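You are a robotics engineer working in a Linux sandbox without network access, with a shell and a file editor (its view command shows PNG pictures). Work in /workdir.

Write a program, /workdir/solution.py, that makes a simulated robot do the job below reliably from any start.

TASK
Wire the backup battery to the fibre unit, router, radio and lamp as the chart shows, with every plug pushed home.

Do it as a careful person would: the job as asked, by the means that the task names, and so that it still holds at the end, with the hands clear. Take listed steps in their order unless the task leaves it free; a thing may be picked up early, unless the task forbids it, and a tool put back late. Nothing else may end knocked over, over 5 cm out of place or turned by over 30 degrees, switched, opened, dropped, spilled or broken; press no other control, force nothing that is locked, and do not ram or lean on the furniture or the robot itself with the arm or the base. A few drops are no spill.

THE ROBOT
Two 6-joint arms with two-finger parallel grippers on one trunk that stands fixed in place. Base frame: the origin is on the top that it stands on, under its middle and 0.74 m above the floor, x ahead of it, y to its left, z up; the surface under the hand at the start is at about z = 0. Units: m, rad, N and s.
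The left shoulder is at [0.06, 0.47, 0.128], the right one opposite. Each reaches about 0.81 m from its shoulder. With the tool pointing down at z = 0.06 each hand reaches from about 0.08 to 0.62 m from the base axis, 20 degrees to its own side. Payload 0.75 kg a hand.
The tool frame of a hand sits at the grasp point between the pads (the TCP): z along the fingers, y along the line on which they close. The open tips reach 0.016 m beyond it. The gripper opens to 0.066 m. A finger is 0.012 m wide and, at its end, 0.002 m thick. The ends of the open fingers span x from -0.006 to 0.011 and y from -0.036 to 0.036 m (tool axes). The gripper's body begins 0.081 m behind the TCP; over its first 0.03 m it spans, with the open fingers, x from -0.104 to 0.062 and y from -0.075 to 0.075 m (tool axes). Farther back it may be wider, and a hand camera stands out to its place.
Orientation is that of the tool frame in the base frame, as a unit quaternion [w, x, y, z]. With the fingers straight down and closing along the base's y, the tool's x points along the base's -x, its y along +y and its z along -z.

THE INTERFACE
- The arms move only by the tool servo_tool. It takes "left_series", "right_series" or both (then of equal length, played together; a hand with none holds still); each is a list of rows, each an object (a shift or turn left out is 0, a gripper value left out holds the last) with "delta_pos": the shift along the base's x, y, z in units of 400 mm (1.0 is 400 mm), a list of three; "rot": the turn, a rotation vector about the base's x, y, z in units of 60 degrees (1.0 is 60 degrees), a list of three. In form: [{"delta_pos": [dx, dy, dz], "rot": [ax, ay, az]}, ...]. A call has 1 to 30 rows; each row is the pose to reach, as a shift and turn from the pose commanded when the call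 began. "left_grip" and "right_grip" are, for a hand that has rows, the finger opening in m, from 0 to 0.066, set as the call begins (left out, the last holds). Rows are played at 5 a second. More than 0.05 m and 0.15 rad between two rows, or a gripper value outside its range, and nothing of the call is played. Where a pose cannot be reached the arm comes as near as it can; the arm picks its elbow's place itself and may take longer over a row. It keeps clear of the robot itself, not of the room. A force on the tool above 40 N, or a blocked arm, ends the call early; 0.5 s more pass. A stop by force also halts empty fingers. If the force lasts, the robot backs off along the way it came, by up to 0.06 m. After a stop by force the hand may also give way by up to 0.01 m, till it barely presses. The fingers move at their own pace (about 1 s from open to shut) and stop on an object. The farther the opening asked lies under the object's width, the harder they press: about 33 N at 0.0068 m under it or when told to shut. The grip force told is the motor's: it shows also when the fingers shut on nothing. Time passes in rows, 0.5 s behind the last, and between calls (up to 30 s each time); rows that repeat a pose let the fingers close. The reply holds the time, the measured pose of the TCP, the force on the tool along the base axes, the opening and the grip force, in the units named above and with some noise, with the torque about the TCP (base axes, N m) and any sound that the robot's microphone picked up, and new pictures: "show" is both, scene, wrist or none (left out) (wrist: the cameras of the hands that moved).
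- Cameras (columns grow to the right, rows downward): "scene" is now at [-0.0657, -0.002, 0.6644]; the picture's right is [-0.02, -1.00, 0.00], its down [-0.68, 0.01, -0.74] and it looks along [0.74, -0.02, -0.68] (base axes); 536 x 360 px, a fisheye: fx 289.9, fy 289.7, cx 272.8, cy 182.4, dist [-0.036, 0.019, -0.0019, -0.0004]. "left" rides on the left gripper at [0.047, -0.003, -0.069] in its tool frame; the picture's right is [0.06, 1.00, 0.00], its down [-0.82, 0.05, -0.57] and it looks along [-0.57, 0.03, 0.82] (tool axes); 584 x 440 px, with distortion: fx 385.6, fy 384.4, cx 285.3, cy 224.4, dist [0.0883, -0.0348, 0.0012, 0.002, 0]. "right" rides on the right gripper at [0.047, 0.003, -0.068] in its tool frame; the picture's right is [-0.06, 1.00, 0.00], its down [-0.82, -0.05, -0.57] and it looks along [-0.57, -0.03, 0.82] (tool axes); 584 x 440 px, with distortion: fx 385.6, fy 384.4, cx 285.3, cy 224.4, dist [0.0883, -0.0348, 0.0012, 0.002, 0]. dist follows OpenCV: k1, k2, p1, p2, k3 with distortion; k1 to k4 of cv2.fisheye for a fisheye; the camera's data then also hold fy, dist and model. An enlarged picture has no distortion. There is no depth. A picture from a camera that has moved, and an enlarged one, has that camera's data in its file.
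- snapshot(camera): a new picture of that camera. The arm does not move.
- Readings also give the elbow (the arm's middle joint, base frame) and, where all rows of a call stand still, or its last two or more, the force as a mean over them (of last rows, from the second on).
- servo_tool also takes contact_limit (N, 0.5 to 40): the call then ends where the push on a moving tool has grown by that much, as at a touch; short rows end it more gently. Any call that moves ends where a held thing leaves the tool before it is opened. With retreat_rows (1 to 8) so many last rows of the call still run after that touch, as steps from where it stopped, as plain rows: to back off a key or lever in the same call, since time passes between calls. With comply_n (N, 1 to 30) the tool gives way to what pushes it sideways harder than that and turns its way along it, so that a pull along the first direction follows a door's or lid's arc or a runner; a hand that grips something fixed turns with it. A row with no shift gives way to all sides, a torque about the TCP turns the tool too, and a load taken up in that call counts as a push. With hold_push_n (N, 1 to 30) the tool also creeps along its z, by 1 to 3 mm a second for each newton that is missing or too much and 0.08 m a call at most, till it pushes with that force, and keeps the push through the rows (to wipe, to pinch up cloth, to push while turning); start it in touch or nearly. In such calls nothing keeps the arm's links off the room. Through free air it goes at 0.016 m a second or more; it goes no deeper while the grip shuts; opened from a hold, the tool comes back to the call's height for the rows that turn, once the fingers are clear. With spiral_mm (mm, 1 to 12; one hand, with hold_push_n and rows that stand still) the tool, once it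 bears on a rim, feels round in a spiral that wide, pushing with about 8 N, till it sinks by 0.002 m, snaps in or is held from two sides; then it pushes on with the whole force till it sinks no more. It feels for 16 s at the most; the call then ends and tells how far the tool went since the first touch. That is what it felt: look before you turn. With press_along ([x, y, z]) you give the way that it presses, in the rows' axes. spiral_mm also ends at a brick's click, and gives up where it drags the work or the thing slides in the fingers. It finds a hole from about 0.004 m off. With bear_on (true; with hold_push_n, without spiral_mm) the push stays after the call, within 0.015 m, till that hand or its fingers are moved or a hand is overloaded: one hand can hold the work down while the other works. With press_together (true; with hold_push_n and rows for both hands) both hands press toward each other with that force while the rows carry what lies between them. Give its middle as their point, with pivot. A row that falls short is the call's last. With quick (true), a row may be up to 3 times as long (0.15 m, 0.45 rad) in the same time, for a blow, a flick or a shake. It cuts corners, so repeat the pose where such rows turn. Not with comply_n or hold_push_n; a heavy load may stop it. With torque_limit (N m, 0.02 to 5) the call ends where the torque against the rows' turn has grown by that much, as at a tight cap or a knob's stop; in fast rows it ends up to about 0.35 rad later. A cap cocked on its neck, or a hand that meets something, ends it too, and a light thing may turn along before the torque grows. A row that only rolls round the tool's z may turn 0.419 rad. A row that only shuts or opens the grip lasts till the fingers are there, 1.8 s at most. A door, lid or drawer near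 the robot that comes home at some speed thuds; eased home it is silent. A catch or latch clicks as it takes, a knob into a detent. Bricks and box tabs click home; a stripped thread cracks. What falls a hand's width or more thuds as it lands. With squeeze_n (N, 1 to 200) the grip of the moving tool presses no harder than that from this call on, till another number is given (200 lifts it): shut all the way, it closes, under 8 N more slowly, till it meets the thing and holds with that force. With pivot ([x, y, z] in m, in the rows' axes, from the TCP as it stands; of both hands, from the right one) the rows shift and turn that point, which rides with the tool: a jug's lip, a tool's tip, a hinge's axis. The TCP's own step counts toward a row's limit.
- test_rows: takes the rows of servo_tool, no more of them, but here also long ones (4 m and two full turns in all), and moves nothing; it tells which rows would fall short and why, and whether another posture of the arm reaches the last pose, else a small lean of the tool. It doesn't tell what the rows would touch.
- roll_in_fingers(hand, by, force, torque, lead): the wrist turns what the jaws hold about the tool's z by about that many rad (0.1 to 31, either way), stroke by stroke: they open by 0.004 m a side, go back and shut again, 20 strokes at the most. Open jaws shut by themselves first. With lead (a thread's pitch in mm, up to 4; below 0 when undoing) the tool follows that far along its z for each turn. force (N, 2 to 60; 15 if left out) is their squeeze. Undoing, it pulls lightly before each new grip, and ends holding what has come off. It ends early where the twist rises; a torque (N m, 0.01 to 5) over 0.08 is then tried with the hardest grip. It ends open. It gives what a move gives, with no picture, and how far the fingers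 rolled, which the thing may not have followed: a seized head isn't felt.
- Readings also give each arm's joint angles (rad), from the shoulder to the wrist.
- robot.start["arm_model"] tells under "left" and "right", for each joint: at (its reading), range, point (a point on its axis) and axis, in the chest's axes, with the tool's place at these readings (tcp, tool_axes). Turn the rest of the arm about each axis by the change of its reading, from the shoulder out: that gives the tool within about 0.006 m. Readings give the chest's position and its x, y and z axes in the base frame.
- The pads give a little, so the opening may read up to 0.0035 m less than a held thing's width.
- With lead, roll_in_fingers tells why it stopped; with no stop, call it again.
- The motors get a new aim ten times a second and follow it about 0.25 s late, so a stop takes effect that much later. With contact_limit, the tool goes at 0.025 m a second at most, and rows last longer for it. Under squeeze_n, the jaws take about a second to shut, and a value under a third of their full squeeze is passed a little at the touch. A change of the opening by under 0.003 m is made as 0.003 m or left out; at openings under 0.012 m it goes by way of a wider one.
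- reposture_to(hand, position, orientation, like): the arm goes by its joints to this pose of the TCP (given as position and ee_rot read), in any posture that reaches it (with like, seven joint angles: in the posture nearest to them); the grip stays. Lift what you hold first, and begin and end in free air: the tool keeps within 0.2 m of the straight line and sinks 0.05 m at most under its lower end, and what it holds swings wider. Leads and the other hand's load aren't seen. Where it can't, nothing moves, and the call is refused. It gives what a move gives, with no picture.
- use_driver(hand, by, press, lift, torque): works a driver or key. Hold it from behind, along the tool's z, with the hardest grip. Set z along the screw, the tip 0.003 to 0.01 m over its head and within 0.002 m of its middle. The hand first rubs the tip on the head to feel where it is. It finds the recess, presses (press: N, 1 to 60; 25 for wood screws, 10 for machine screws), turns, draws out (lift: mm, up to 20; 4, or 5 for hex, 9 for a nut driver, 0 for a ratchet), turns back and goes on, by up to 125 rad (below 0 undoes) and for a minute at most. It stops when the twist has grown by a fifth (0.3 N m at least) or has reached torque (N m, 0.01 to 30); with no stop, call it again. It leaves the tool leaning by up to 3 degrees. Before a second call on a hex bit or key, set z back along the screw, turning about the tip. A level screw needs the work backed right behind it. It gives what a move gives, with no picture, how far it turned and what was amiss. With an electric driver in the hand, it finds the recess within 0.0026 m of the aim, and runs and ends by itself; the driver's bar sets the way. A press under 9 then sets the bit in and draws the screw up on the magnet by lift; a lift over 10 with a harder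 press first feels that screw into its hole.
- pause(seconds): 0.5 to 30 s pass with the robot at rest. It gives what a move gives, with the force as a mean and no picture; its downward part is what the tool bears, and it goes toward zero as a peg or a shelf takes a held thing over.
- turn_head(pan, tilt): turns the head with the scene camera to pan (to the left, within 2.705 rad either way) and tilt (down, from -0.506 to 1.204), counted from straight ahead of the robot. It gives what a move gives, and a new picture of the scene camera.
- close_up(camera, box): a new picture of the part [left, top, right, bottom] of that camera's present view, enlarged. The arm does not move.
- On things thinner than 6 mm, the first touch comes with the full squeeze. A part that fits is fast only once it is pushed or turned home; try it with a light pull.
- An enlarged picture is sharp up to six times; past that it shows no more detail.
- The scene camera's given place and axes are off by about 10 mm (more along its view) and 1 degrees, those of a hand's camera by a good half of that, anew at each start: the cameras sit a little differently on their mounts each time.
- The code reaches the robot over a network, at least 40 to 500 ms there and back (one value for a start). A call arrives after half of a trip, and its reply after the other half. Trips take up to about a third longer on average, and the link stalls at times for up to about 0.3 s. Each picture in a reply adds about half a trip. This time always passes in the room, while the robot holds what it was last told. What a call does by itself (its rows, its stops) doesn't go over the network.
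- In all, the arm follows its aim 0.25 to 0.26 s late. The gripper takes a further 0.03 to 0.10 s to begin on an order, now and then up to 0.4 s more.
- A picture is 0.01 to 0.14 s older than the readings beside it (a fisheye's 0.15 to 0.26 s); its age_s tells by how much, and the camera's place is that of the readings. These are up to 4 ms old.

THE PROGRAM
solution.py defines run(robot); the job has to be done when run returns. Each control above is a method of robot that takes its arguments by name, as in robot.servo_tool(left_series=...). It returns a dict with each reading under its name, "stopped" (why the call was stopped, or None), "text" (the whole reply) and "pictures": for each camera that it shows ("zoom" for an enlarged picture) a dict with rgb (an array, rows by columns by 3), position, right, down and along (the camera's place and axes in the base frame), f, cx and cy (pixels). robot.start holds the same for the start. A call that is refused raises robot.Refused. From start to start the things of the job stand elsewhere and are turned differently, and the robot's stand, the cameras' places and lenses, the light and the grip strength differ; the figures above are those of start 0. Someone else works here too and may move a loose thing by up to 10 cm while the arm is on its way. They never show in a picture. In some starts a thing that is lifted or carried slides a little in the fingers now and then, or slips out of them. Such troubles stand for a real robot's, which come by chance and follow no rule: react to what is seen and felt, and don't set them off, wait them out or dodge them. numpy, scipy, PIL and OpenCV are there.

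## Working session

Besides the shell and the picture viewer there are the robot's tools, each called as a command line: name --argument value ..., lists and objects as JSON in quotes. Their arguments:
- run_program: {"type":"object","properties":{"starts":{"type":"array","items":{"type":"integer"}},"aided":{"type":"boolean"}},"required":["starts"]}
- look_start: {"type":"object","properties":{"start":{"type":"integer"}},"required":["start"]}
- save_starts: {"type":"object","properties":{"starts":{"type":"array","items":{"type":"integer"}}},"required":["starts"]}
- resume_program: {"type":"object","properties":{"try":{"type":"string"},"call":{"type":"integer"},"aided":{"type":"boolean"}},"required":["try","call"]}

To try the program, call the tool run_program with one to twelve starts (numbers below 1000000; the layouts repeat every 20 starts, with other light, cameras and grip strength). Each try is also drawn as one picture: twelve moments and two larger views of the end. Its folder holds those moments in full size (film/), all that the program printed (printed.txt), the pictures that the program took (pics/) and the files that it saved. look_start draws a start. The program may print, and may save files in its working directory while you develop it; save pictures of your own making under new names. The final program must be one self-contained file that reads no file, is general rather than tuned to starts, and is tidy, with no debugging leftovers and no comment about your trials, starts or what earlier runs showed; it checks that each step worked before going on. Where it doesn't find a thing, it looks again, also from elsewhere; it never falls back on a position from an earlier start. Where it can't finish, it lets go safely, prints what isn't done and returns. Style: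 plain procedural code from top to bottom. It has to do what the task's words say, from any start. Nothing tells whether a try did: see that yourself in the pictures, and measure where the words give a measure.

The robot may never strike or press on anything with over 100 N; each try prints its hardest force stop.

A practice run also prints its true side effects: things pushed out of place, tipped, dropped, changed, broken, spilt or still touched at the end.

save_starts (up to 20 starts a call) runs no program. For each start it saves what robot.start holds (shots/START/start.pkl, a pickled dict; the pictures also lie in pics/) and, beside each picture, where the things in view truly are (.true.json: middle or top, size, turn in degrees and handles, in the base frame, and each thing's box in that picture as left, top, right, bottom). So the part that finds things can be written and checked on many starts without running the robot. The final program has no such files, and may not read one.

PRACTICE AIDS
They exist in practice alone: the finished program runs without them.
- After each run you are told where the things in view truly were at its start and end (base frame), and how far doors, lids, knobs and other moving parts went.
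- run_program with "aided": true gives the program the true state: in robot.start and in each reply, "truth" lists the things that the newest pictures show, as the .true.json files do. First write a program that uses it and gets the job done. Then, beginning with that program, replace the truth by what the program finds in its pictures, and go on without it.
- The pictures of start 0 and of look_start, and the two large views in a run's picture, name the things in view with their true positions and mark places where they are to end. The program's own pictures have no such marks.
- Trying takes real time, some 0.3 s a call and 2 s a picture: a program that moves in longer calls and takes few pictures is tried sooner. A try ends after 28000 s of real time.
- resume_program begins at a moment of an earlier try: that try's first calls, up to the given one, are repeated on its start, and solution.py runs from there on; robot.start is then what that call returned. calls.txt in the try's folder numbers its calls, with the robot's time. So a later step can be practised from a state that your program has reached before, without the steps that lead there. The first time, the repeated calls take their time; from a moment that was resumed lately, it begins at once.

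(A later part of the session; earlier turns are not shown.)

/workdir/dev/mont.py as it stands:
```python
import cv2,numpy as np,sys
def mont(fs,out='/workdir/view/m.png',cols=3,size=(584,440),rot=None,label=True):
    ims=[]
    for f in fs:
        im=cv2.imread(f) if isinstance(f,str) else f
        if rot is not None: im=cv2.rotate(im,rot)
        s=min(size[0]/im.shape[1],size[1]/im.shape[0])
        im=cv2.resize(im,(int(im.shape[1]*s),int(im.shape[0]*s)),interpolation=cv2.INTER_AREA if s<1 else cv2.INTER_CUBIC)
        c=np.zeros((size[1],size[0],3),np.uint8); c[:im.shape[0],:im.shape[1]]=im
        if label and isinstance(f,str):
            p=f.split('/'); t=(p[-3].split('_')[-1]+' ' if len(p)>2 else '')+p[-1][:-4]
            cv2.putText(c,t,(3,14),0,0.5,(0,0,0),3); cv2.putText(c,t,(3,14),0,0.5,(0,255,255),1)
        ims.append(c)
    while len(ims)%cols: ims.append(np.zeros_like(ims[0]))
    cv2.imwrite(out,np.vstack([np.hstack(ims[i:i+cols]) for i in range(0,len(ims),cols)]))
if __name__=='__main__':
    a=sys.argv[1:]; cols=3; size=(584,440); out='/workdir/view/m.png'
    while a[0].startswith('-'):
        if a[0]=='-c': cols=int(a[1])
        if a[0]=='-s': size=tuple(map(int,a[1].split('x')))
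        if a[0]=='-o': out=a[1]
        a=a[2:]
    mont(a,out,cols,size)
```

```bash
cd /workdir && cat src/p8_push.py; ls runs | tail -30
```

```text
# ---------------------------------------------------------------- pushing a plug into its socket

# How far a socket may be from where it is thought to be: seen whole, and seen half hidden by the plug.
CLEAR_SPREAD = [0.003] * 3 + [0.03] * 3
HIDDEN_SPREAD = [0.00001, 0.002, 0.002] + [0.0002] * 3
# A plug looks home within the gap for its kind. Within the doubtful gap it may be, if it snaps in or goes no farther.
HOME_GAPS, DOUBTFUL_GAP = {'round': 0.00075, 'flat': 0.0005, 'small': 0.0004}, 0.0014
# What a gap that cannot be seen is taken for.
UNSEEN_GAP = 0.9 * DOUBTFUL_GAP
# The sideways force (N) that each push adds for every metre that the fingers are off the socket's axis, and its limit.
STEERING, MOST_ASIDE = 1200.0, 5.0


def find_socket(job, hand, plug, socket, reach, spread):
    """Look at a socket past a plug, given in the tool's frame; gives the picture and the socket as seen in it, or None."""
    for parts in socket_shapes(socket.kind):
        view = close_up(job, hand, placed(box([0.0], *[(-0.011 - reach, 0.011 + reach)] * 2), socket.place, socket.axes))
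        if view is None:
            raise Setback('the socket of the %s is out of view' % socket.name)
        covers = finger_covers(job, hand, view) + [placed(placed(corners, plug.place, plug.axes), *view.tool)
                                                   for corners in (plug_body(plug.kind), plug_tip(plug.kind))]
        if spread is CLEAR_SPREAD:
            fit = fit_socket(view, socket, parts, reach, covers)
        else:
            inwards, ray = socket.axes[:, 0], socket.place - view.place
            _, slid = slide_shape(view, parts, socket.place, socket.axes, reach, 40, covers=covers)
            slid = slid - ray * ((slid - socket.place) @ inwards) / (ray @ inwards)
            fit = max((fit_shape(view, parts, place, socket.axes, spread, 10, covers) for place in (slid, socket.place)),
                      key=lambda candidate: candidate.share)
        if fit.share > (0.35 if len(parts) > 1 else 0.7):
            return view, altered(socket, **vars(fit))
        trace(' retake', fit.share, len(parts))
    return view, None


def sight(job, hand, plug, socket, reach, spread):
    """The socket as seen past a plug, with how the plug stands to it; where the plug hides it, it is taken to have stayed."""
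    view, seen = find_socket(job, hand, plug, socket, reach, spread)
    if not seen and spread is CLEAR_SPREAD:
        raise Setback('the socket of the %s is not in sight' % socket.name)
    seen = seen or altered(socket, share=0.0)
    pose, ray = (placed(plug.place, *view.tool), view.tool[1] @ plug.axes), unit(socket.place - view.place)
    seen.ray = ray @ seen.axes
    seen.miss = (placed([BODY / 2 + KINDS[plug.kind].length, 0, 0], *pose) - seen.place) @ seen.axes
    seen.slant = pose[1][:, 0] @ seen.axes
    # Once the tip is in the hole, the upper rim of the body tells how far it has yet to go.
    half = KINDS[plug.kind].body[1] / 2
    droop = seen.slant[2] * np.array([half, 0, 0.4 * KINDS[plug.kind].length])
    rim = (placed([BODY / 2, 0, half], *pose) - seen.place) @ seen.axes + droop
    seen.gap = (rim[2] - half) * seen.ray[0] / seen.ray[2] - rim[0] if seen.share else max(UNSEEN_GAP, -rim[0] - 0.003)
    trace(' sight', seen.share, 'miss', seen.miss * 1000, 'gap', seen.gap * 1000, np.degrees(turn_vector(seen.axes.T @ pose[1])), 'at', seen.place * 1000, np.degrees(turn_vector(seen.axes @ INWARDS)), 'F', job.reading[hand + '_contact_force'])
    return seen


def pose_before(job, hand, held, socket, gap):
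    """The tool pose that puts the held plug's tip at a gap from the socket, leant about the tip if the arm needs it."""
    place, axes = tool_for(*plug_before(socket, gap), held)
    tip = placed(held.tip, place, axes)
    for _ in range(2):
        axes = lean_to_reach(job, hand, tip - axes @ held.tip, axes)
    return tip - axes @ held.tip, axes


def tip_from(job, hand, held, socket):
    """Where the readings put the held plug's tip, in the socket's axes."""
    return (placed(held.tip, *tool_pose(job, hand)) - socket.place) @ socket.axes


def press(job, hand, held, socket, push, aside=(0.0, 0.0)):
    """Aim the joints so that the tip, on the socket's axis, bears in and aside with these forces; gives whether it may."""
    place, axes = tool_for(*plug_before(socket, -tip_from(job, hand, held, socket)[0] - 0.0001 * min(push, 10)), held)
    joints = inverse(hand, place, axes)
    jacobian, force = forward(hand, joints)[2], socket.axes @ np.r_[push, aside]
    job.way[hand] = joint_ways(jacobian, socket.axes[:, 0])
    torques = jacobian.T @ np.r_[force, np.cross(axes @ held.tip, force)]
    aim = joints + SAG + job.trim[hand] + FRICTION * job.way[hand] + torques / STIFFNESS
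    try:
        play(job, hand, list(np.linspace(job.aim[hand], aim, 5)[1:]) + [aim])
    except Setback:
        if 'left the tool' in job.reading['stopped']:
            raise
        trace('press stopped', push, job.reading['stopped'][:70])
        return False
    return True


def check_hold(job, hand, held, socket):
    """Look at the held plug again, and make sure that it can be pushed home as it is held."""
    held, length = held_now(job, hand, held), KINDS[held.kind].length
    place, axes = tool_for(*plug_before(socket, -length), held)
    deep_enough = held.place[2] < (0.018 if held.kind == 'round' else 0.0195)
    tip_ahead = held.tip[0] < -length - 0.006
    leans_back = held.axes[2, 0] > np.sin(np.radians(6.5))
    if not (deep_enough and tip_ahead and leans_back and feasible(job, hand, place, axes, -0.01)):
        raise Setback('the %s plug sits badly in the fingers' % held.colour)
    return held


def approach(job, hand, held, socket, deeper):
    """Bring the tip up to the hole in short steps, looking after each; gives the plug as held and the socket as seen."""
    behind, _, above = (job.mount[hand].place - held.tip) @ held.axes
    clear = np.clip(-0.014 * behind / above, 0.018, 0.045)
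    travel(job, hand, *pose_before(job, hand, held, socket, clear + 0.012), heights=CARRY_HEIGHTS, pace=0.02)
    held = held_now(job, hand, held)
    seen = altered(socket, place=sight(job, hand, held, socket, 0.022, CLEAR_SPREAD).place)
    for gap, reach in ((clear + 0.006, 0.01), (clear, 0.005)):
        nudge(job, hand, *pose_before(job, hand, held, seen, gap), pace=0.002, gain=0.8)
        seen = sight(job, hand, held, seen, reach, CLEAR_SPREAD)
    socket.place, socket.axes = seen.place, seen.axes
    held = check_hold(job, hand, held, seen)
    seen.place = seen.place + seen.axes @ seen.ray * deeper / seen.ray[0]
    for gap, gain in ((0.7 * clear, 0.6), (0.011, 0.5), (0.007, 0.35), (0.003, 0.3)):
        nudge(job, hand, *pose_before(job, hand, held, seen, gap), pace=0.001 if gap < 0.012 else 0.002, gain=gain)
        seen = sight(job, hand, held, seen, 0.004, HIDDEN_SPREAD)
    move(job, hand, pose_before(job, hand, held, seen, -0.0015), pace=0.001)
    return held, seen


def settle_on_tip(seen):
    """A tip that is in the hole shows how far along the line of sight the socket truly is."""
    shift = seen.ray * seen.miss[2] / seen.ray[2]
    seen.place, seen.miss = seen.place + seen.axes @ shift, seen.miss - shift


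def drive_in(job, hand, held, seen):
    """Push harder and harder, steering the plug straight; gives the socket as seen at the end."""
    now, length = held, KINDS[held.kind].length
    aside, was_home, allowed, job.snapped = np.zeros(2), False, True, False
    for push in range(5, 27, 3):
        now = held_now(job, hand, now)
        seen = sight(job, hand, now, seen, 0.003, HIDDEN_SPREAD)
        seen.inside = min(seen.miss[0], length - seen.gap) > 0.28 * length
        looks_home = seen.inside and seen.gap < (DOUBTFUL_GAP if job.snapped else HOME_GAPS[held.kind])
        slid = (held.place - now.place) @ held.axes[:, 0]
        trace('drive', push - 3, aside, seen.inside, 'slid', slid * 1000)
        trace_state(job, held=held, seen=seen)
        if (was_home and looks_home) or slid > 0.002 or not allowed or push > 23:
            break
        if seen.inside:
            settle_on_tip(seen)
        elif push > 14 or np.linalg.norm(seen.miss[1:]) > (0.003 if push == 5 else 0.0016):
            break
        was_home = looks_home
        grip_off = seen.miss[1:] - (BODY / 2 + length - PUSH_GRIP) * seen.slant[1:]
        aside = np.clip(aside - STEERING * grip_off * (not was_home), -MOST_ASIDE, MOST_ASIDE)
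        allowed = press(job, hand, held, seen, push, aside)
    return seen


def insert(job, grip, held, socket):
    """Put the held plug into its socket, push it as far as the grip allows, and let go."""
    hand, deeper = grip.hand, SOCKETS[socket.name][2]
    held.axes = held.axes @ turn(X * np.radians(grip.lean))
    socket.axes = job.tilt[hand] @ job.board.axes @ INWARDS
    for _ in range(5):
        held, seen = approach(job, hand, held, socket, deeper)
        job.holding = 'plugged'
        socket.filled, socket.hand, socket.leeway = True, hand, HOME_GAPS[socket.kind]
        seen = drive_in(job, hand, held, seen)
        press(job, hand, held, seen, 0.0)
        if seen.inside or job.snapped:
            return let_go(job, hand)
        # The tip stood on the plate, which shows how far off the plate truly is.
        deeper += np.clip(seen.miss[0] - 0.0005, -0.0007, 0.0007)
        job.holding = 'loose'
        move(job, hand, pose_before(job, hand, held, seen, 0.015), pace=0.003)
    raise Setback('the %s plug does not find the hole of the %s' % (held.colour, socket.name))


def plug_at(job, view, socket):
    """The best fit of a plug that sits in a socket, straight or cocked."""
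    kind, colour = socket.kind, socket.colour
    home, axes = plug_before(socket, 0.002 - KINDS[kind].length)
    covers, fits = finger_covers(job, socket.hand, view), []
    for cocked in (0 * Y, -0.15 * Y, 0.15 * Z, -0.15 * Z, 0.15 * Y, 0.3 * Z, -0.3 * Z):
        _, place = slide_shape(view, [(plug_body(kind), MIX[colour])], home, axes @ turn(cocked), 0.011, 40,
                               np.linspace(-0.012, 0.012, 7), covers)
        fits += [fit_plug(view, colour, kind, place, axes @ turn(cocked), [0.004] * 3 + [0.03, 0.07, 0.07], covers, reaches)
                 for reaches in ((5, 4, 3, 2), (12, 8, 5, 3, 2))]
        plug = max(fits, key=lambda fit: fit.share)
        if plug.share > 0.92:
            break
    plug.axes = rolled_like(plug.axes, axes)
    return plug


def socket_behind(job, held, socket):
    """The socket as seen past a plug, given in the tool's frame; or None if the plug's tip is not in it."""
    seen = sight(job, socket.hand, held, socket, 0.007, HIDDEN_SPREAD)
    if seen.share and abs(seen.miss[2]) > 0.002:
        # The readings' error changes with the arm's posture, so the socket's distance is taken from the plug.
        settle_on_tip(seen)
        seen = sight(job, socket.hand, held, seen, 0.003, HIDDEN_SPREAD)
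    if not seen.share:
        seen.place = seen.place + seen.axes @ (seen.miss - X * KINDS[held.kind].length)
    elif abs(seen.miss[1]) < 0.002 and abs(seen.miss[2]) < 0.004:
        settle_on_tip(seen)
    else:
        return None
    if seen.gap < -0.0009:
        # No plug goes deeper than home, so glare has washed out the edge of the plate.
        seen.share, seen.gap = 0.0, UNSEEN_GAP
    return seen


def inspect(job, socket):
    """Look at a socket with the empty hand; gives it as seen, with the plug that sits in it, or None if none does."""
    hand, length, found = socket.hand, KINDS[socket.kind].length, None
    grip = stances(job, socket, COLLAR_GRIP, LEANS, [hand])[0]
    place, axes = push_pose(job, socket, grip, -length, COLLAR_GRIP)
    for height, least in ((0.025, 0.85), (0.037, 0.85), (0.03, 0.55)):
        travel(job, hand, place - axes[:, 2] * height, axes, grip=0.036, heights=CARRY_HEIGHTS)
        view = close_up(job, hand, placed(box(*[(-0.026, 0.026)] * 2, [0.0]), *plug_before(socket, 0.002 - length)))
        if find_hole(view, socket, 0.008)[0] > 0.55:
            break
        plug = plug_at(job, view, socket)
        tip = (placed([BODY / 2 + length, 0, 0], plug.place, plug.axes) - socket.place) @ socket.axes
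        trace('inspect', socket.name, vars(grip), plug.share, tip * 1000, np.degrees(turn_vector(socket.axes.T @ plug.axes)))
        if plug.share > least and np.abs(tip[1:]).max() < 0.012 and has_colour(view, plug):
            seen = socket_behind(job, in_tool(view, plug), socket)
            found = altered(seen, plug=plug, grip=grip) if seen else found
        if found and found.share:
            break
    return found


def push_from_behind(job, seen):
    """Shut the fingers on the collar of a plug that is not yet home, and push on the back of its body."""
    hand, inwards = seen.hand, seen.axes[:, 0]
    collar = placed(COLLAR_GRIP * X, seen.plug.place, seen.plug.axes)
    on_axis, way = (collar - seen.place) @ seen.axes * [1, 0, 1], collar - tool_pose(job, hand)[0]
    # The hand is tilted against its readings, so the way down to the collar is not quite the one that they give.
    seen.place = seen.place + job.tilt[hand].T @ way - way
    straight = altered(seen.plug, place=placed(on_axis - COLLAR_GRIP * X, seen.place, seen.axes), axes=seen.axes)
    place, axes = grip_pose(straight, altered(seen.grip, roll=seen.grip.lean), COLLAR_GRIP)
    place = place + axes[:, 2] * 0.004
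    set_grip(job, hand, 0.03)
    move(job, hand, (place - inwards * 0.01 - axes[:, 2] * 0.015, axes), (place - inwards * 0.01, axes), pace=0.004)
    for short in (0.006, 0.003, 0.0, 0.0, 0.0, 0.0):
        nudge(job, hand, place - inwards * short, axes, pace=0.001, gain=0.5)
        if np.linalg.norm(tool_pose(job, hand)[0] - place) < 0.002:
            break
    straight.place = straight.place + axes[:, 1] * ((tool_pose(job, hand)[0] - place) @ axes[:, 1])
    held = in_tool(SimpleNamespace(tool=tool_pose(job, hand)), straight)
    job.holding = 'plugged'
    set_grip(job, hand, 0.0)
    trace('behind', opening(job, hand), (tool_pose(job, hand)[0] - place) @ seen.axes * 1000)
    trace_state(job, held=held, seen=seen)
    if np.linalg.norm(seen.slant[1:]) > 0.2:
        # So far cocked, it has to be laid down and put in afresh.
        job.holding = 'loose'
        raise Setback('the %s plug only hangs by its tip' % held.colour)
    if not 0.004 < opening(job, hand) < 0.0085:
        raise Setback('the fingers missed the collar of the %s plug' % held.colour)
    # Under load the hand drifts towards its shoulder, which would wedge the plug askew.
    outwards, aside = 2.5 * unit(wrist_offset(hand, place, axes)) @ seen.axes[:, 1:] * [1, 0], np.zeros(2)
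    for push in (6, 9, 12, 14, 17, 20, 23, 26):
        trace(' behind', push, tip_from(job, hand, held, seen) * 1000, aside, job.reading[hand + '_contact_force'])
        aside = np.clip(aside - STEERING * tip_from(job, hand, held, seen)[1:] * [0.7, 0.3], -MOST_ASIDE, MOST_ASIDE)
        if not press(job, hand, held, seen, push, outwards + aside):
            break
    trace(' behind end', tip_from(job, hand, held, seen) * 1000, job.reading[hand + '_contact_force'])
    press(job, hand, held, seen, 0.0)
    let_go(job, hand, 0.026)


085_start33
085_start34
085_start35
085_start36
085_start37
085_start38
085_start39
086_start32
087_start180
087_start181
087_start182
087_start183
087_start184
087_start185
087_start186
087_start187
087_start188
087_start189
088_start202
088_start208
088_start50
088_start51
088_start52
088_start53
088_start54
088_start55
088_start56
088_start57
088_start58
088_start59
```

```bash
cd /workdir && grep -n "^144[3-9]\|^145[0-2]" runs/088_start202/calls.txt | cut -c1-900; grep -n "row 4 steps" -B14 -A6 runs/088_start202/printed.txt | cut -c1-240; ls runs/088_start202 | head -20; grep -l "steps farther" runs/*/printed.txt
```

```text
1443:1443 2931.6 s snapshot
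1444:1444 2932.2 s close_up
1445:1445 2935.1 s servo_tool
1446:1446 2935.4 s close_up
1447:1447 2938.8 s servo_tool
1448:1448 2940.6 s servo_tool
1449:1449 2942.9 s servo_tool
1450:1450 2944.9 s servo_tool
1451:1451 2945.9 s reposture_to
1452:1452 2951.2 s servo_tool
1-Setback: the blue plug cannot be taken this way
2-Setback: the white plug sits badly in the fingers
3-Setback: the white plug sits badly in the fingers
4-Setback: the orange plug cannot be taken this way
5-Setback: the orange plug sits badly in the fingers
6-Setback: the orange plug is no longer where it was
7-Setback: the orange plug sits badly in the fingers
8:Setback: row 4 steps farther than a row can; nothing moved
9-Not done: the leads to the fibre unit, the router, the radio, the lamp
calls.txt
film
film.png
job_100.pkl
job_1011.pkl
job_103.pkl
job_1032.pkl
job_1053.pkl
job_106.pkl
job_1077.pkl
job_109.pkl
job_1104.pkl
job_112.pkl
job_1127.pkl
job_116.pkl
job_1161.pkl
job_1164.pkl
job_1167.pkl
job_1170.pkl
job_1173.pkl
runs/034_start5/printed.txt
runs/088_start202/printed.txt
```

```bash
cd /workdir && cat src/p4_room.py src/p5_table.py; cat dev/pc.py; cat dev/trace.py | head -80
```

```text
# ---------------------------------------------------------------- keeping clear of the things on the board

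# Boxes in the board's frame (its origin lies under the middle of the battery's face): x from, y from, x to, y to, top.
OBSTACLES = np.array([[-0.13, -0.106, 0.0, 0.106, 0.108],      # battery
                      [-0.074, -0.062, -0.056, 0.062, 0.149],  # its handle
                      [-0.06, 0.13, 0.0, 0.27, 0.106],         # radio
                      [-0.047, 0.236, -0.043, 0.252, 0.15],    # its aerial
                      [-0.047, 0.229, -0.043, 0.24, 0.19],
                      [-0.046, 0.229, -0.046, 0.229, 0.23],
                      [-0.09, 0.305, -0.005, 0.387, 0.153],    # lamp
                      [-0.09, -0.39, 0.0, 0.39, 0.070],        # router, fibre unit and the lamp's foot
                      [-0.095, -0.275, -0.075, -0.15, 0.162],  # the router's aerials
                      *([-0.3, -0.202, -0.09 - 0.36 * top, 0.21, top]  # the chart, which leans back
                        for top in np.linspace(0.16, 0.41, 14))])
HAND = np.concatenate([box((-0.015, 0.017), (-0.035, 0.035), [-0.025]),
                       box((-0.022, 0.03), (-0.05, 0.0, 0.05), [-0.06]),
                       box((-0.03, 0.005, 0.04), np.linspace(-0.075, 0.075, 9), (-0.081, -0.11)),
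                       box((-0.04, -0.055, -0.07, -0.085), (-0.022, 0.0, 0.022), [-0.099]),
                       box([-0.104], (-0.022, 0.0, 0.022), (-0.11, -0.13)),
                       box([0.065], (-0.022, 0.022), (-0.065, -0.1))])


def clearance(job, hand, place, axes):
    """How far hand and arm keep off the table and the things on the board, beyond the room that errors need."""
    arm = arm_points(job, hand, place, axes)
    points = np.r_[(placed(HAND, place, job.tilt[hand].T @ axes) - job.board.place) @ job.board.axes, arm]
    room = np.r_[0.002 + 0.06 * np.linalg.norm(HAND, axis=1), np.full(len(arm), ARM_RADIUS)]
    beyond = np.maximum(points[:, None] - OBSTACLES[:, 2:], 0)
    beyond[..., :2] = np.maximum(beyond[..., :2], OBSTACLES[:, :2] - points[:, None, :2])
    return np.min(np.minimum(np.linalg.norm(beyond, axis=2).min(1), points[:, 2]) - room)


def feasible(job, hand, place, axes, slack=0.0):
    """Whether the hand can take this pose, with so much reach and half as much room to spare."""
    return reachable(hand, place, axes, slack, 0.06 + 5 * slack) and clearance(job, hand, place, axes) > slack / 2


def travel(job, hand, place, axes, grip=None, heights=(0.10, 0.14, 0.18, 0.22), pace=0.035):
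    """Go up, across and down to a pose, no higher than it takes to keep clear; the other arm makes way first."""
    if job.busy not in (None, hand):
        park(job, job.busy)
    job.busy = hand
    start, start_axes = tool_pose(job, hand)
    for height in heights:
        poses = [(np.r_[start[:2], max(start[2], height)], start_axes), (np.r_[place[:2], max(place[2], height)], axes),
                 (place, axes)]
        path = [forward(hand, joints)[:2] for joints in joint_path(job, hand, poses[:2], 0.02)]
        if all(clearance(job, hand, *pose) > 0 for pose in path if pose[0][2] > height - 0.005):
            break
    move(job, hand, *poses, pace=pace, grip=grip)


def park_pose(hand):
    return np.array([0.42, 0.46 * SIDE[hand], 0.22]), hand_axes(100 * SIDE[hand])


def park(job, hand):
    job.busy = hand
    travel(job, hand, *park_pose(hand), grip=WIDE_OPEN, heights=(0.14, 0.18, 0.22))
    take_command(job, hand, *park_pose(hand))
    job.trim[hand], job.busy = np.zeros(6), None


# ---------------------------------------------------------------- finding the leads on the table

COLOURS = (*MIX, 'glare')
# The free part of the table, in the board's frame.
BOARD_EDGE, TABLE_FRONT, TABLE_SIDE = 0.022, 0.28, 0.58
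# The ways a plug may lie: level, on its edge, rolled or pitched.
TILTS = (0 * X, np.pi / 2 * X, 0.52 * X, -0.52 * X, 1.05 * X, -1.05 * X, 0.35 * Y, -0.35 * Y)
# Where to look for a plug, counted from where it should be: outwards in long steps, later in between and farther ahead.
SEARCH_STEPS = [(0.075 * step, 0.05 * (step % 2)) for step in sorted(range(-14, 15), key=lambda n: abs(n) + 3.5 * (n % 2))]


def colour_of(rgb):
    """The number of the lead colour that each pixel is nearest to; in glare, orange and yellow both look cream."""
    red, green, blue = np.moveaxis(np.asarray(rgb, float), -1, 0)
    cream = (green > np.maximum(190, 0.87 * red)) & (blue > 0.6 * red) & (blue < 0.83 * green)
    return np.select([blue > 1.35 * red, cream, blue > 0.68 * red, green > np.minimum(0.52 * red + 0.8 * blue, 0.93 * red)],
                     [COLOURS.index(name) for name in ('blue', 'glare', 'white', 'yellow')], COLOURS.index('orange'))


def lead_colours(rgb, wood):
    """The number of the colour in each pixel, or -1 where it does not stand out from the wood."""
    colours, ratio = colour_of(rgb), rgb / (wood + 1.0)
    return np.where(np.where(colours == COLOURS.index('blue'), ratio[..., 2] > 1.3, ratio[..., :2].mean(-1) > 1.27), colours, -1)


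def table_map(job, hand, view, middle, half, level=0.0):
    """The table round a point as seen from above, 1 mm a cell: the cells, which are seen, and the lead colour in each."""
    xs, ys = (middle[k] + np.arange(-half[k], half[k], 0.001) for k in (0, 1))
    cells = np.stack(np.meshgrid(xs, ys, [level + 0.005], indexing='ij'), -1)[:, :, 0]
    pixels = project(view, cells)
    free = np.ones(view.rgb.shape[:2], np.uint8)
    for corners in fingers(opening(job, hand)):
        longer = np.r_[corners, corners[4:] + (corners[4:] - corners[:4]) * 0.3]
        cv2.fillConvexPoly(free, np.clip(hull_of(view, placed(longer, *view.tool))[1], -9000, 9000).astype(np.int32), 0)
    for socket in [socket for socket in job.sockets.values() if socket.filled]:
        corners = placed(box((-0.045, 0.0), *[(-0.013, 0.013)] * 2), socket.place, socket.axes)
        cv2.fillConvexPoly(free, np.clip(hull_of(view, corners)[1], -9000, 9000).astype(np.int32), 0)
    free = cv2.erode(free, np.ones((7, 7)), borderValue=0)
    ahead, across, _ = np.moveaxis((cells - job.board.place) @ job.board.axes, -1, 0)
    seen = (sample(free, pixels) > 0) & (ahead > BOARD_EDGE) & (np.abs(across) < TABLE_SIDE)
    rgb = sample(view.rgb, pixels)
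    if seen.any():
        wood = np.median(rgb[seen], axis=0)
        # Near the front edge, the floor begins where all that follows is pale.
        pale = cv2.medianBlur(((rgb[..., 1] > 1.4 * wood[1]) & (ahead > TABLE_FRONT)).astype(np.uint8), 9)
        seen &= cv2.dilate(np.minimum.accumulate(pale[::-1])[::-1], np.ones((7, 7))) == 0
        rgb[~seen] = wood
    return SimpleNamespace(cells=cells, seen=seen, colours=np.where(seen, lead_colours(rgb, cv2.medianBlur(rgb, 51)), -1))


def plug_guesses(table, colour):
    """Where the map holds something of this colour with the outline of a plug, the likeliest first."""
    own = (table.colours == COLOURS.index(colour)).astype(np.float32)
    own_or_hidden = np.maximum(own, 0.5 * ((table.colours >= 0) | ~table.seen)).astype(np.float32)
    x, y = np.mgrid[-30:31, -30:31]
    scores, angles = [], np.arange(0, 360, 10)
    for angle in angles:
        along, across = x * heading(angle)[0] + y * heading(angle)[1], abs(y * heading(angle)[0] - x * heading(angle)[1])
        body, collar = (abs(along) < 13) & (across < 5.5), (abs(along + 22) < 6) & (across < 2.5)
        flanks, ahead = (abs(along) < 18) & (abs(across - 12.5) < 2), (abs(along - 22) < 5) & (across < 7)
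        scores.append(cv2.filter2D(own_or_hidden, -1, body / body.sum(), borderType=cv2.BORDER_CONSTANT)
                      + cv2.filter2D(own, -1, 0.3 * (body / body.sum() + collar / collar.sum() - ahead / ahead.sum())
                                     - flanks / flanks.sum(), borderType=cv2.BORDER_CONSTANT))
    best, guesses = np.max(scores, 0), []
    while best.max() > 1.1 and len(guesses) < 6:
        row, column = np.unravel_index(best.argmax(), best.shape)
        guesses.append(SimpleNamespace(place=table.cells[row, column], score=best.max(),
                                       axes=turn(Z * np.radians(angles[np.argmax(scores, 0)[row, column]]))))
        cv2.circle(best, (int(column), int(row)), 30, 0, -1)
    return guesses


def fit_plug(view, colour, kind, place, axes, spread, covers, reaches=(12, 8, 5, 3, 2)):
    fit = SimpleNamespace(place=place, axes=axes)
    for mix, contrast, stage in ((MIX[colour], 20, reaches), (ANY_MIX, 12, (3, 2, 2))):
        fit = fit_shape(view, [(plug_body(kind), mix)], fit.place, fit.axes, spread, contrast,
                        [*covers, placed(plug_collar(0.0005), fit.place, fit.axes)], stage)
    return SimpleNamespace(colour=colour, kind=kind, **vars(fit))


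def has_colour(view, plug):
    """Whether enough of the body shows the plug's colour; another lead or glare may lie over it."""
    points = placed(box(np.linspace(-0.012, 0.012, 9), np.linspace(-0.005, 0.005, 7), (-0.002, 0.002)), plug.place, plug.axes)
    colours = colour_of(sample(view.smooth, project(view, points)[None]))
    return np.mean(colours == COLOURS.index(plug.colour)) > 0.25 * max(0.4, np.mean(colours != COLOURS.index('glare')))


def is_backwards(view, plug):
    """Whether the lead runs on from where the metal tip should be, rather than from behind the body."""
    fan = np.array([[(x, y * max(0.002, x / 2 - 0.01), 0.0) for y in np.linspace(-1, 1, 9)] for x in np.linspace(0.02, 0.034, 15)])
    wood, shares = np.median(view.rgb[::8, ::8], axis=(0, 1)), []
    for end in (1, -1):
        pixels = project(view, placed(end * fan, plug.place, plug.axes))
        own = lead_colours(sample(view.smooth, pixels), wood) == COLOURS.index(plug.colour)
        shares.append(np.where(np.all((pixels > 0) & (pixels < view.rgb.shape[1::-1]), -1), own, 0.5).max(1).mean())
    return shares[0] > shares[1] + 0.35


def match_plug(view, colour, kind, place, axes, reach, covers):
    """Fit a whole plug near a pose; its score counts body, collar and tip, and favours one that lies level on the table."""
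    parts = [(plug_body(kind), MIX[colour]), (plug_collar(), MIX[colour]), (plug_tip(kind), METAL_MIX)]
    span = np.linalg.norm(place - view.place)
    spread = [0.05 * span] * 3 + [0.03 if kind == 'round' else 0.1, 0.06, 0.1]
    _, slid = slide_shape(view, parts, place, axes, reach, 40, np.linspace(-1, 1, 9) * (0.01 + 0.07 * span), covers)
    fit = fit_shape(view, parts, slid, axes, spread, 20, covers, (12, 8, 5))
    plug = fit_plug(view, colour, kind, fit.place, fit.axes, spread, covers, (3, 2))
    covers = [*covers, placed(plug_body(kind), plug.place, plug.axes)]
    collar, metal = (slide_shape(view, [part], plug.place, plug.axes, 0.0005, 25, covers=covers)[0] for part in parts[1:])
    off_table = max(0.0, abs(plug.place[2] - place[2] - 0.003) - 0.004 - 0.06 * span)
    plug.score = (plug.share + 0.4 * metal + 0.3 * collar - 15 * off_table
                  - 0.35 * min(abs(plug.axes[2, 1]), 0.4) - 0.2 * abs(plug.axes[2, 0]))
    return plug


def best_match(view, colour, kinds, place, bearing, reach, covers):
    """The kind and tilt of plug that fit best near a pose, with how far that kind leads over the others."""
    fits = []
    for count, vector in enumerate(TILTS):
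        fits += [match_plug(view, colour, kind, place, turn(Z * np.radians(bearing)) @ turn(vector), reach, covers)
                 for kind in kinds if kind != 'round' or not vector[0]]
        plug = max(fits, key=lambda fit: fit.score)
        # A flat plug on its edge looks much like a round one, so that is always tried.
        if plug.score > 1.42 and count:
            break
    plug.lead = plug.score - max([fit.score for fit in fits if fit.kind != plug.kind], default=0.0)
    return plug


def recognise_plug(job, hand, guess, colour, kinds):
    """Enlarge a guess; gives the plug there, or None."""
    view = close_up(job, hand, guess.place + box(*[(-0.033, 0.033)] * 2, [0.0]))
    if view is None:
        return None
    covers = finger_covers(job, hand, view)
    plug = SimpleNamespace(score=-np.inf)
    for reach, turned in ((0.006, 0), (0.014, 0), (0.014, 14), (0.014, -14)):
        match = best_match(view, colour, kinds, guess.place, bearing_of(guess.axes) + turned, reach, covers)
        if is_backwards(view, match):
            match = best_match(view, colour, kinds, guess.place, bearing_of(guess.axes) + turned + 180, reach, covers)
        plug = max(plug, match, key=lambda fit: fit.score)
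        if plug.score > 1.1:
            break
    trace('recognise', colour, plug.kind, plug.score, plug.share, 'lead', plug.lead, plug.place, 'bearing', bearing_of(plug.axes), 'tilt', np.degrees(np.arcsin(plug.axes[2, :2])), reach, turned)
    if plug.share < 0.5 or plug.score < (0.7 if plug.share > 0.85 else 0.83) or not has_colour(view, plug):
        return None
    # Its size tells only roughly how far off it is, but it cannot lie under the table's top.
    ray = plug.place - view.place
    lowest = 0.003 if np.linalg.norm(ray) > 0.2 else job.level[hand]
    plug.place = plug.place + ray * max(0.0, lowest - plug.place[2]) / ray[2]
    return plug


def look_down(job, across, farther=0.0):
    """Look at the table from above, at this distance to the left; gives the hand that looks and the table's map."""
    hand = 'left' if across > (-0.03 if job.busy == 'left' else 0.03) else 'right'
    ahead, stand = job.board.place[0] + 0.16, SIDE[hand] * max(0.11, abs(across))
    for height in (0.32, 0.30, 0.28):
        pose = aim_camera(job, hand, np.array([ahead, stand, height]), (ahead + farther - 0.005, across, 0), 50 * stand)
        if reachable(hand, *pose):
            break
    travel(job, hand, *pose, grip=WIDE_OPEN)
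    return hand, table_map(job, hand, snapshot(job, hand), (ahead + farther + 0.01, across), (0.165, 0.18))


def find_plug(job, socket):
    """Look over the table for a socket's loose plug, from where it is thought to lie outwards."""
    glimpsed, job.glimpsed = job.glimpsed, None
    if glimpsed:
        return glimpsed
    mate = job.sockets[socket.mate]
    looks = [(socket.lies + step, farther) for step, farther in SEARCH_STEPS
             if abs(socket.lies + step - job.board.place[1]) < TABLE_SIDE]
    for count, (across, farther) in enumerate(looks):
        hand, table = look_down(job, across, farther)
        guesses = plug_guesses(table, socket.colour)
        trace('look', hand, across, [np.r_[guess.place[:2], guess.score] for guess in guesses])
        for guess in sorted(guesses, key=lambda guess: (guess.score < 1.4, abs(guess.place[1] - socket.lies)))[:3]:
            plug = recognise_plug(job, hand, guess, socket.colour, sorted({socket.kind, mate.kind}))
            if plug and plug.lead > 0.15:
                if plug.kind == socket.kind:
                    return plug
            elif guess.score > 1.3 and np.abs(guess.place[1] - np.array(looks)[:count + 1, 0]).min() > 0.05:
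                looks.insert(count + 1, (guess.place[1], farther))
            elif plug and (mate.filled or abs(plug.place[1] - socket.lies) < abs(plug.place[1] - mate.lies)):
                # Its tip does not tell which end this is, but the other end is elsewhere.
                plug.kind = socket.kind
                return plug
    raise Lost('no loose %s plug is in sight' % socket.colour)


# pc.py [-c n] [-s WxH] RUN:call,call ...   montage by call number
import sys,os,cv2
sys.path.insert(0,'/workdir/dev')
from pv import listing
from mont import mont
a=sys.argv[1:]; cols=4; size=(438,330)
while a[0].startswith('-'):
    if a[0]=='-c': cols=int(a[1])
    if a[0]=='-s': size=tuple(map(int,a[1].split('x')))
    a=a[2:]
ims=[]
for x in a:
    run,cs=x.split(':'); L=listing(run)
    for c in cs.split(','):
        if '-' in c: lo,hi=map(int,c.split('-')); sel=[l for l in L if lo<=l[1]<=hi]
        else: sel=[min(L,key=lambda l:abs(l[1]-int(c)))]
        for t,c,f in sel:
            im=cv2.resize(cv2.imread(f),size,interpolation=cv2.INTER_AREA); s='%s c%d'%(run,c)
            cv2.putText(im,s,(3,14),0,0.5,(0,0,0),3); cv2.putText(im,s,(3,14),0,0.5,(0,255,255),1); ims.append(im)
if os.path.exists('/workdir/view/m.png'): os.remove('/workdir/view/m.png')
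mont(ims,cols=cols,size=size)

import pickle as _pickle, copy as _copy
class _Proxy:
    def __init__(self,robot,first=0):
        self._r=robot; self.start=robot.start; self.Refused=robot.Refused; self.n=first; self.t=robot.start.get('time_s',0); self.job=None; self.log=[]
    def __getattr__(self,k):
        f=getattr(self._r,k)
        def call(**kw):
            self.n+=1; r=f(**kw); self.t=r.get('time_s',self.t)
            if r.get('heard'): trace('HEARD',k,r['heard'])
            if r.get('truth'):
                with open('truth.txt','a') as g: g.write('%d '%self.n+'; '.join('%s %s y%d t%d h%d'%(t['name'].replace(' plug',''),t['centre'],t['yaw'],t['tilt'],1000*(t['foot_top_z'][1]-t['foot_top_z'][0])) for t in r['truth'] if 'plug' in t['name'])+'\n')
            return r
        return call
_P=[None]
def _fmt(a):
    if isinstance(a,(float,np.floating)): return '%.4g'%a if abs(a)>=0.1 else '%.3f'%a
    if isinstance(a,(np.ndarray,list,tuple)): return '['+' '.join(_fmt(b) for b in a)+']'
    return str(a)
def trace(*a):
    p=_P[0]
    with open('trace.txt','a') as f: f.write('%d %.0f '%(p.n,p.t)+' '.join(_fmt(b) for b in a)+'\n')
def trace_state(job,**kw):
    d={k:v for k,v in vars(job).items() if k not in('robot','reading','lens')}; d['reading']={k:v for k,v in job.reading.items() if k!='pictures'}
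    d['lens']={h:SimpleNamespace(**{**vars(v),'rgb':np.zeros((440,584,0)),'smooth':None}) for h,v in job.lens.items()}
    _pickle.dump((d,kw),open('job_%d.pkl'%_P[0].n,'wb'))
def trace_servo(job,hand):
    r=job.reading
    with open('servo.txt','a') as f: f.write(' '.join('%.5f'%v for v in np.r_[_P[0].n,SIDE[hand],bool(r['stopped']),job.aim[hand],joints_now(job,hand),r[hand+'_contact_force'],r[hand+'_moment'],job.way[hand],job.trim[hand]])+'\n')
_new_job=new_job
def new_job(robot):
    _P[0]=_Proxy(robot); return _new_job(_P[0])
def load(robot,run,n):
    import glob
    d,kw=_pickle.load(open(glob.glob('/workdir/runs/%s*/job_%d.pkl'%(run,n))[0],'rb')); _P[0]=_Proxy(robot,n)
    return SimpleNamespace(**d,robot=_P[0]),SimpleNamespace(**kw)
_attempt=attempt
def attempt(job,step,*a,tries):
    if _P[0].t>LIMIT and step is not park: return False
    return _attempt(job,step,*a,tries=tries)
LIMIT=2600
_load=load
def load(robot,run,n):
    job,kw=_load(robot,run,n)
    for s in job.sockets.values(): [vars(s).setdefault(k,v) for k,v in dict(slants=[1,-1],laid=None,swing=0.0,leeway=0.0014).items()]
    job.snapped=False
    return job,kw
```

```bash
cd /workdir && awk '$1>=1440 && $1<=1452' runs/088_start202/trace.txt | cut -c1-260; awk '$1>=1445 && $1<=1450' runs/088_start202/servo.txt | cut -c1-200; grep -n "steps farther" -B6 runs/034_start5/trace.txt | cut -c1-220 | tail -8; python3 dev/pc.py -c 4 088_start202:837,839,848,866,875,901,947,949,965,972,977,993,998,1014,1019,1035
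```

```text
1440 2922 shift [0.4107 0.071 0.013] -128.9 to [0.4282 0.083 0.005] -93.76 {'hand': 'left', 'facing': 0, 'pitch': 0, 'roll': 0}
1444 2931 recognise orange flat 1.169 0.7903 lead 1.169 [0.4174 0.077 0.011] bearing -129 tilt [2.949 86.7] 0.006 0
1444 2931 pick orange flat {'hand': 'left', 'facing': 0, 'pitch': 0, 'roll': 0} [0.4174 0.077 0.011] -129 0.008 [0 0] [0 0] 
1446 2935 recognise orange flat 1.151 0.799 lead 1.151 [0.4205 0.079 0.009] bearing -127.7 tilt [-15.74 74.11] 0.006 0
1449 2941 SETBACK row 4 steps farther than a row can; nothing moved
1452 2946 == connect USB B 2946
1445.00000 1.00000 0.00000 0.81523 0.69573 1.11626 0.05665 1.31590 1.69288 0.81804 0.70093 1.11923 0.05364 1.31875 1.69600 0.60000 -1.10000 3.90000 0.21000 0.15000 -0.01000 -1.00000 1.00000 1.00000 1.
1447.00000 1.00000 0.00000 0.81523 0.69573 1.11626 0.05665 1.31590 1.69288 0.81664 0.70239 1.12104 0.05389 1.31797 1.69500 -2.40000 2.50000 2.60000 0.06000 -0.04000 -0.02000 -1.00000 1.00000 1.00000 1
1448.00000 1.00000 0.00000 0.94468 0.78669 1.00684 -0.26929 1.41555 1.91118 0.94335 0.79159 1.01980 -0.26013 1.41445 1.90600 -6.30000 9.90000 -0.30000 -0.21000 0.00000 -0.06000 1.00000 1.00000 -1.0000
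1450.00000 1.00000 0.00000 0.94468 0.78669 1.00684 -0.26929 1.41555 1.91118 0.94357 0.79210 1.01949 -0.26206 1.41390 1.90800 -4.00000 4.30000 1.90000 0.01000 0.13000 0.05000 -1.00000 1.00000 -1.00000 
550:1514 1902 SETBACK row 1 steps farther than a row can; nothing moved
551-1520 1909 == connect USB B 1909
552:1521 1909 SETBACK row 1 steps farther than a row can; nothing moved
553-1527 1915 == connect USB B 1915
554:1528 1915 SETBACK row 1 steps farther than a row can; nothing moved
555-1534 1922 == connect USB B 1922
556:1535 1922 SETBACK row 1 steps farther than a row can; nothing moved
557:1544 1931 SETBACK row 1 steps farther than a row can; nothing moved
```

View /workdir/view/m.png

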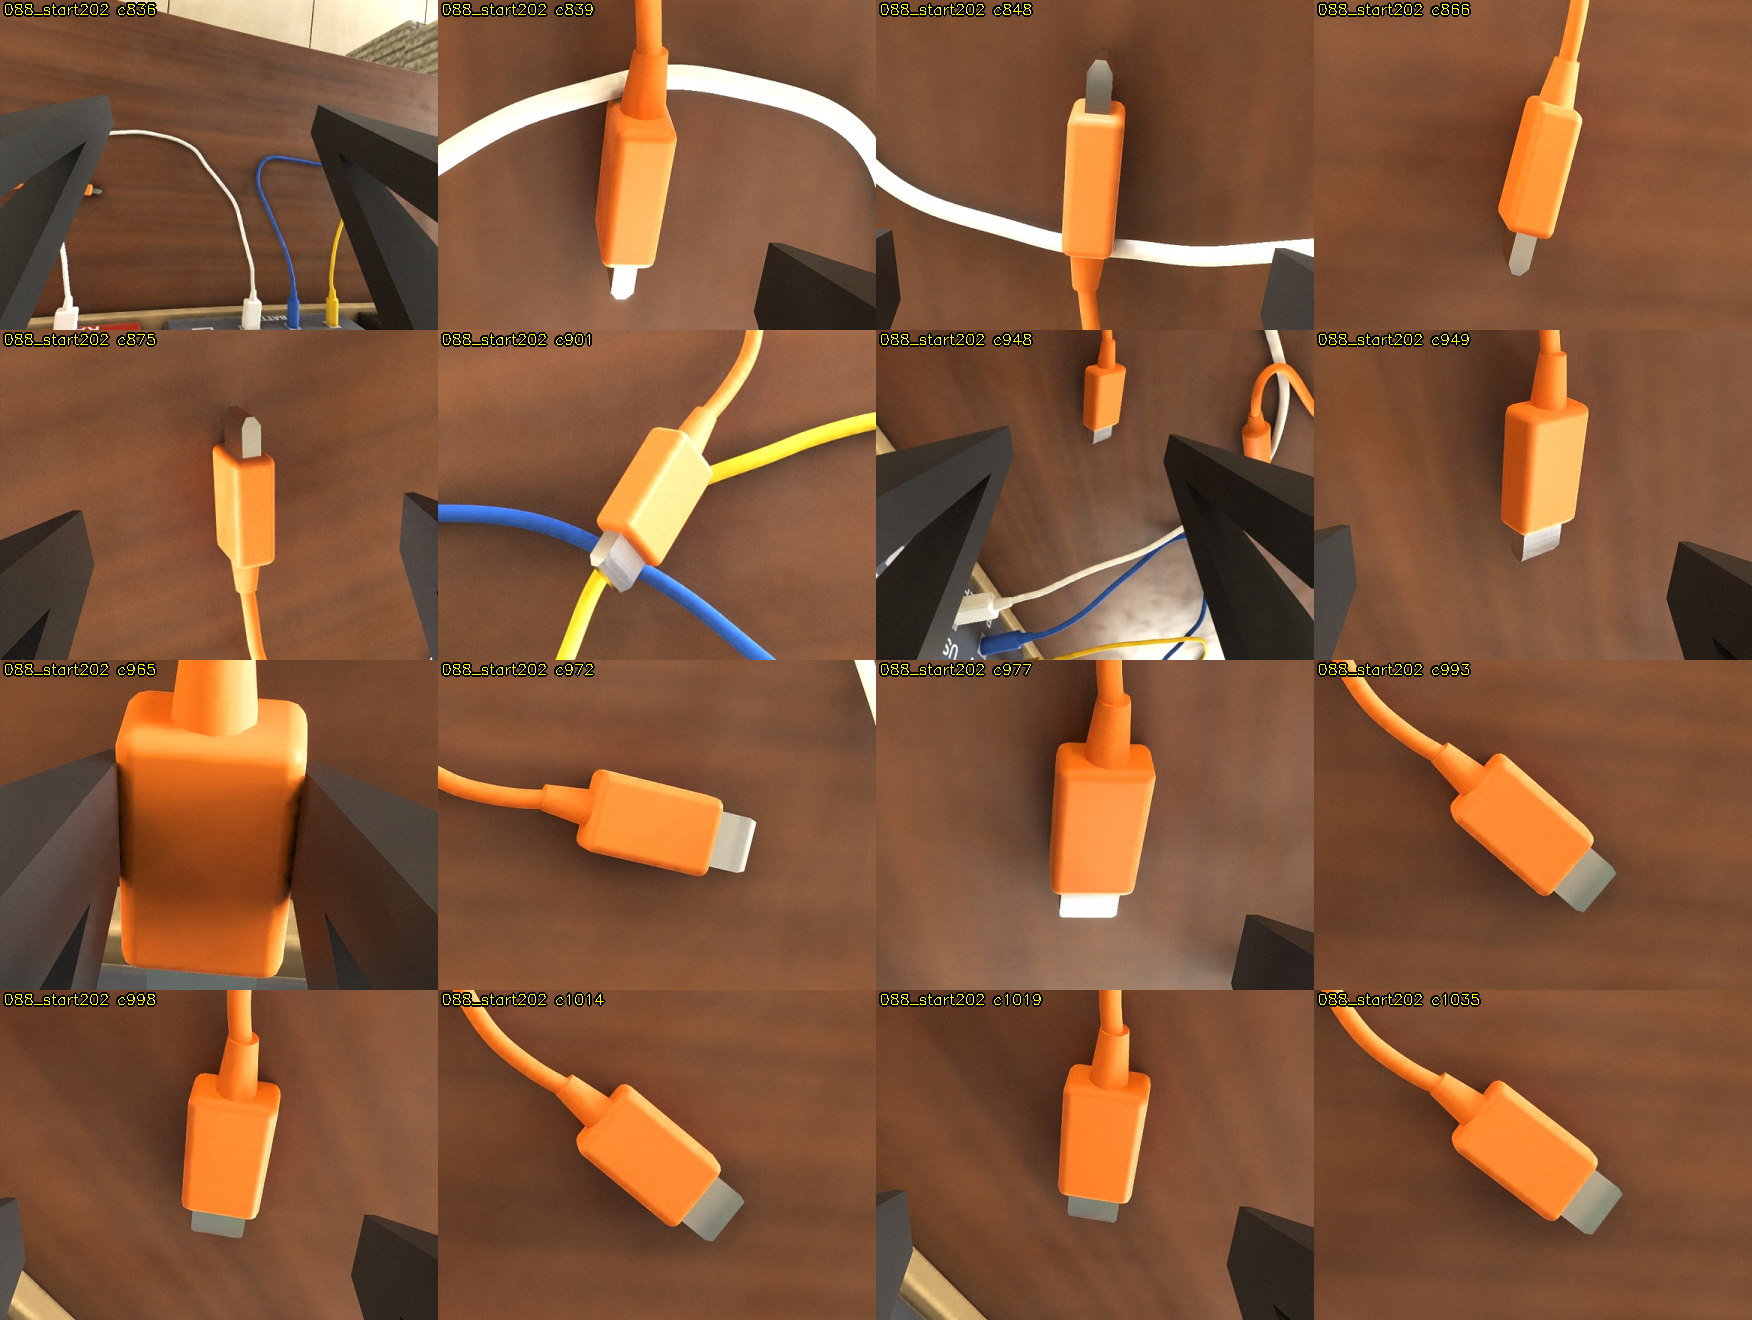

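```bash
cd /workdir && python3 dev/pc.py -c 4 088_start202:745,749,775,804,832,865,900,945,971,992,1055,1100,1225,1275,1300,1437; awk '$1>=945 && $1<=966' runs/088_start202/trace.txt | cut -c1-240;  awk '$1>=1250 && $1<=1269' runs/088_start202/trace.txt | cut -c1-240; grep "USB B orange" runs/088_start202/trace.txt
```

```text
945 1898 recognise orange flat 1.368 0.9565 lead 0.68 [0.4226 0.059 0.013] bearing -101.9 tilt [-2.293 -33.74] 0.006 0
949 1908 recognise orange flat 1.35 0.9741 lead 1.35 [0.4279 0.063 0.013] bearing -101.7 tilt [-0.1898 -35.92] 0.006 0
949 1908 pick orange flat {'hand': 'left', 'facing': 180, 'pitch': 10, 'roll': np.float64(15.0), 'lean': 0, 'cost': np.float64(46.268484285865135)} [0.4279 0.063 0.013] -101.7 -0.005 [0 0] [0 0] 
951 1913 recognise orange flat 1.404 0.9361 lead 1.404 [0.4326 0.063 0.019] bearing -103.2 tilt [-1.541 -35.81] 0.006 0
954 1921  down [-0.2114 -0.2612 2.945] 0.031
957 1925 held 0.815 [-0.080 -0.1714 12.62] [-22.87 -0.3323 15.73] [18.81 7.753 -0.8766] 0.018
959 1930 held 0.9589 [0.1469 0.1534 14.71] [-22.71 0.6563 17.25] [-3.676 6.38 -1.051] 0.016
960 1930  hole 0.8401
960 1930  sight 0.9888 miss [-30.27 8.064 -14.87] gap 62.52 [23.06 -2.149 2.243] at [320 6.922 54.85] [-1.914 2.072 2.081] F [0.5 0.000 3.5]
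962 1934  hole 0.8583
962 1934  sight 0.9675 miss [-27.93 2.008 1.996] gap 34.41 [1.552 0.7489 1.777] at [315.1 8.759 51.76] [-1.712 2.845 1.225] F [-7.5 11.6 -1.6]
964 1938  hole 0.8577
964 1938  sight 0.9491 miss [-17.75 -1.743 0.6986] gap 25.96 [-0.2736 -0.1473 -0.1979] at [315.2 9.093 51.1] [-1.648 2.95 1.362] F [12.7 -18.1 -0.1]
965 1938 held 0.9508 [0.1349 0.1589 14.75] [-22.72 0.6647 17.32] [-4.354 6.469 -1.018] 0.016
965 1938 SETBACK the orange plug sits badly in the fingers
1252 2480 recognise orange flat 1.37 0.9857 lead 1.37 [0.4184 0.067 0.013] bearing -87.03 tilt [1.748 -43.96] 0.006 0
1252 2480 pick orange flat {'hand': 'left', 'facing': 180, 'pitch': 10, 'roll': np.float64(30.0), 'lean': 0, 'cost': np.float64(46.268484285865135)} [0.4184 0.067 0.013] -87.03 -0.005 [0 0] [0 0] 
1254 2484 recognise orange flat 1.48 0.9621 lead 1.48 [0.4247 0.066 0.023] bearing -89.83 tilt [1.09 43.48] 0.006 0
1257 2491  down [0.7311 1.289 0.1863] 0.034
1260 2496 held 0.8682 [-0.9107 -0.1771 12.93] [-23.53 -0.028 17.07] [4.525 10.34 -0.7848] 0.016
1262 2500 held 0.9524 [-1.458 -0.1117 13.8] [-24.33 0.247 16.15] [5.573 5.807 -1.18] 0.016
1263 2500  hole 0.8618
1263 2500  sight 0.9866 miss [-25.85 -3.203 -2.825] gap 39.66 [-0.52 -4.412 1.025] at [316.8 7.682 54.04] [-1.869 2.447 1.563] F [1.4 -1.2 3]
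1265 2503  hole 0.8524
1265 2503  sight 0.9652 miss [-23.48 -1.009 0.4685] gap 31.86 [0.6367 0.3046 0.7948] at [315.8 7.953 52.45] [-1.7 2.852 1.936] F [12.6 -15.1 -1.7]
1267 2506  hole 0.8545
1267 2506  sight 0.9529 miss [-19.38 0.6522 1.347] gap 26.75 [0.2035 0.3776 0.2435] at [315.9 8.033 51.88] [-1.721 2.865 1.976] F [-7.9 11.2 -0.8]
1268 2506 held 0.961 [-1.398 -0.1135 13.67] [-24.26 0.2459 16.15] [4.896 6.134 -1.161] 0.016
1268 2506 SETBACK the orange plug sits badly in the fingers
38 84 chart 0.7639 [[9 V yellow fibre unit] [12 V blue router] [USB A white radio] [USB B orange lamp]]
38 84 USB B orange [[left 10 0]]
```

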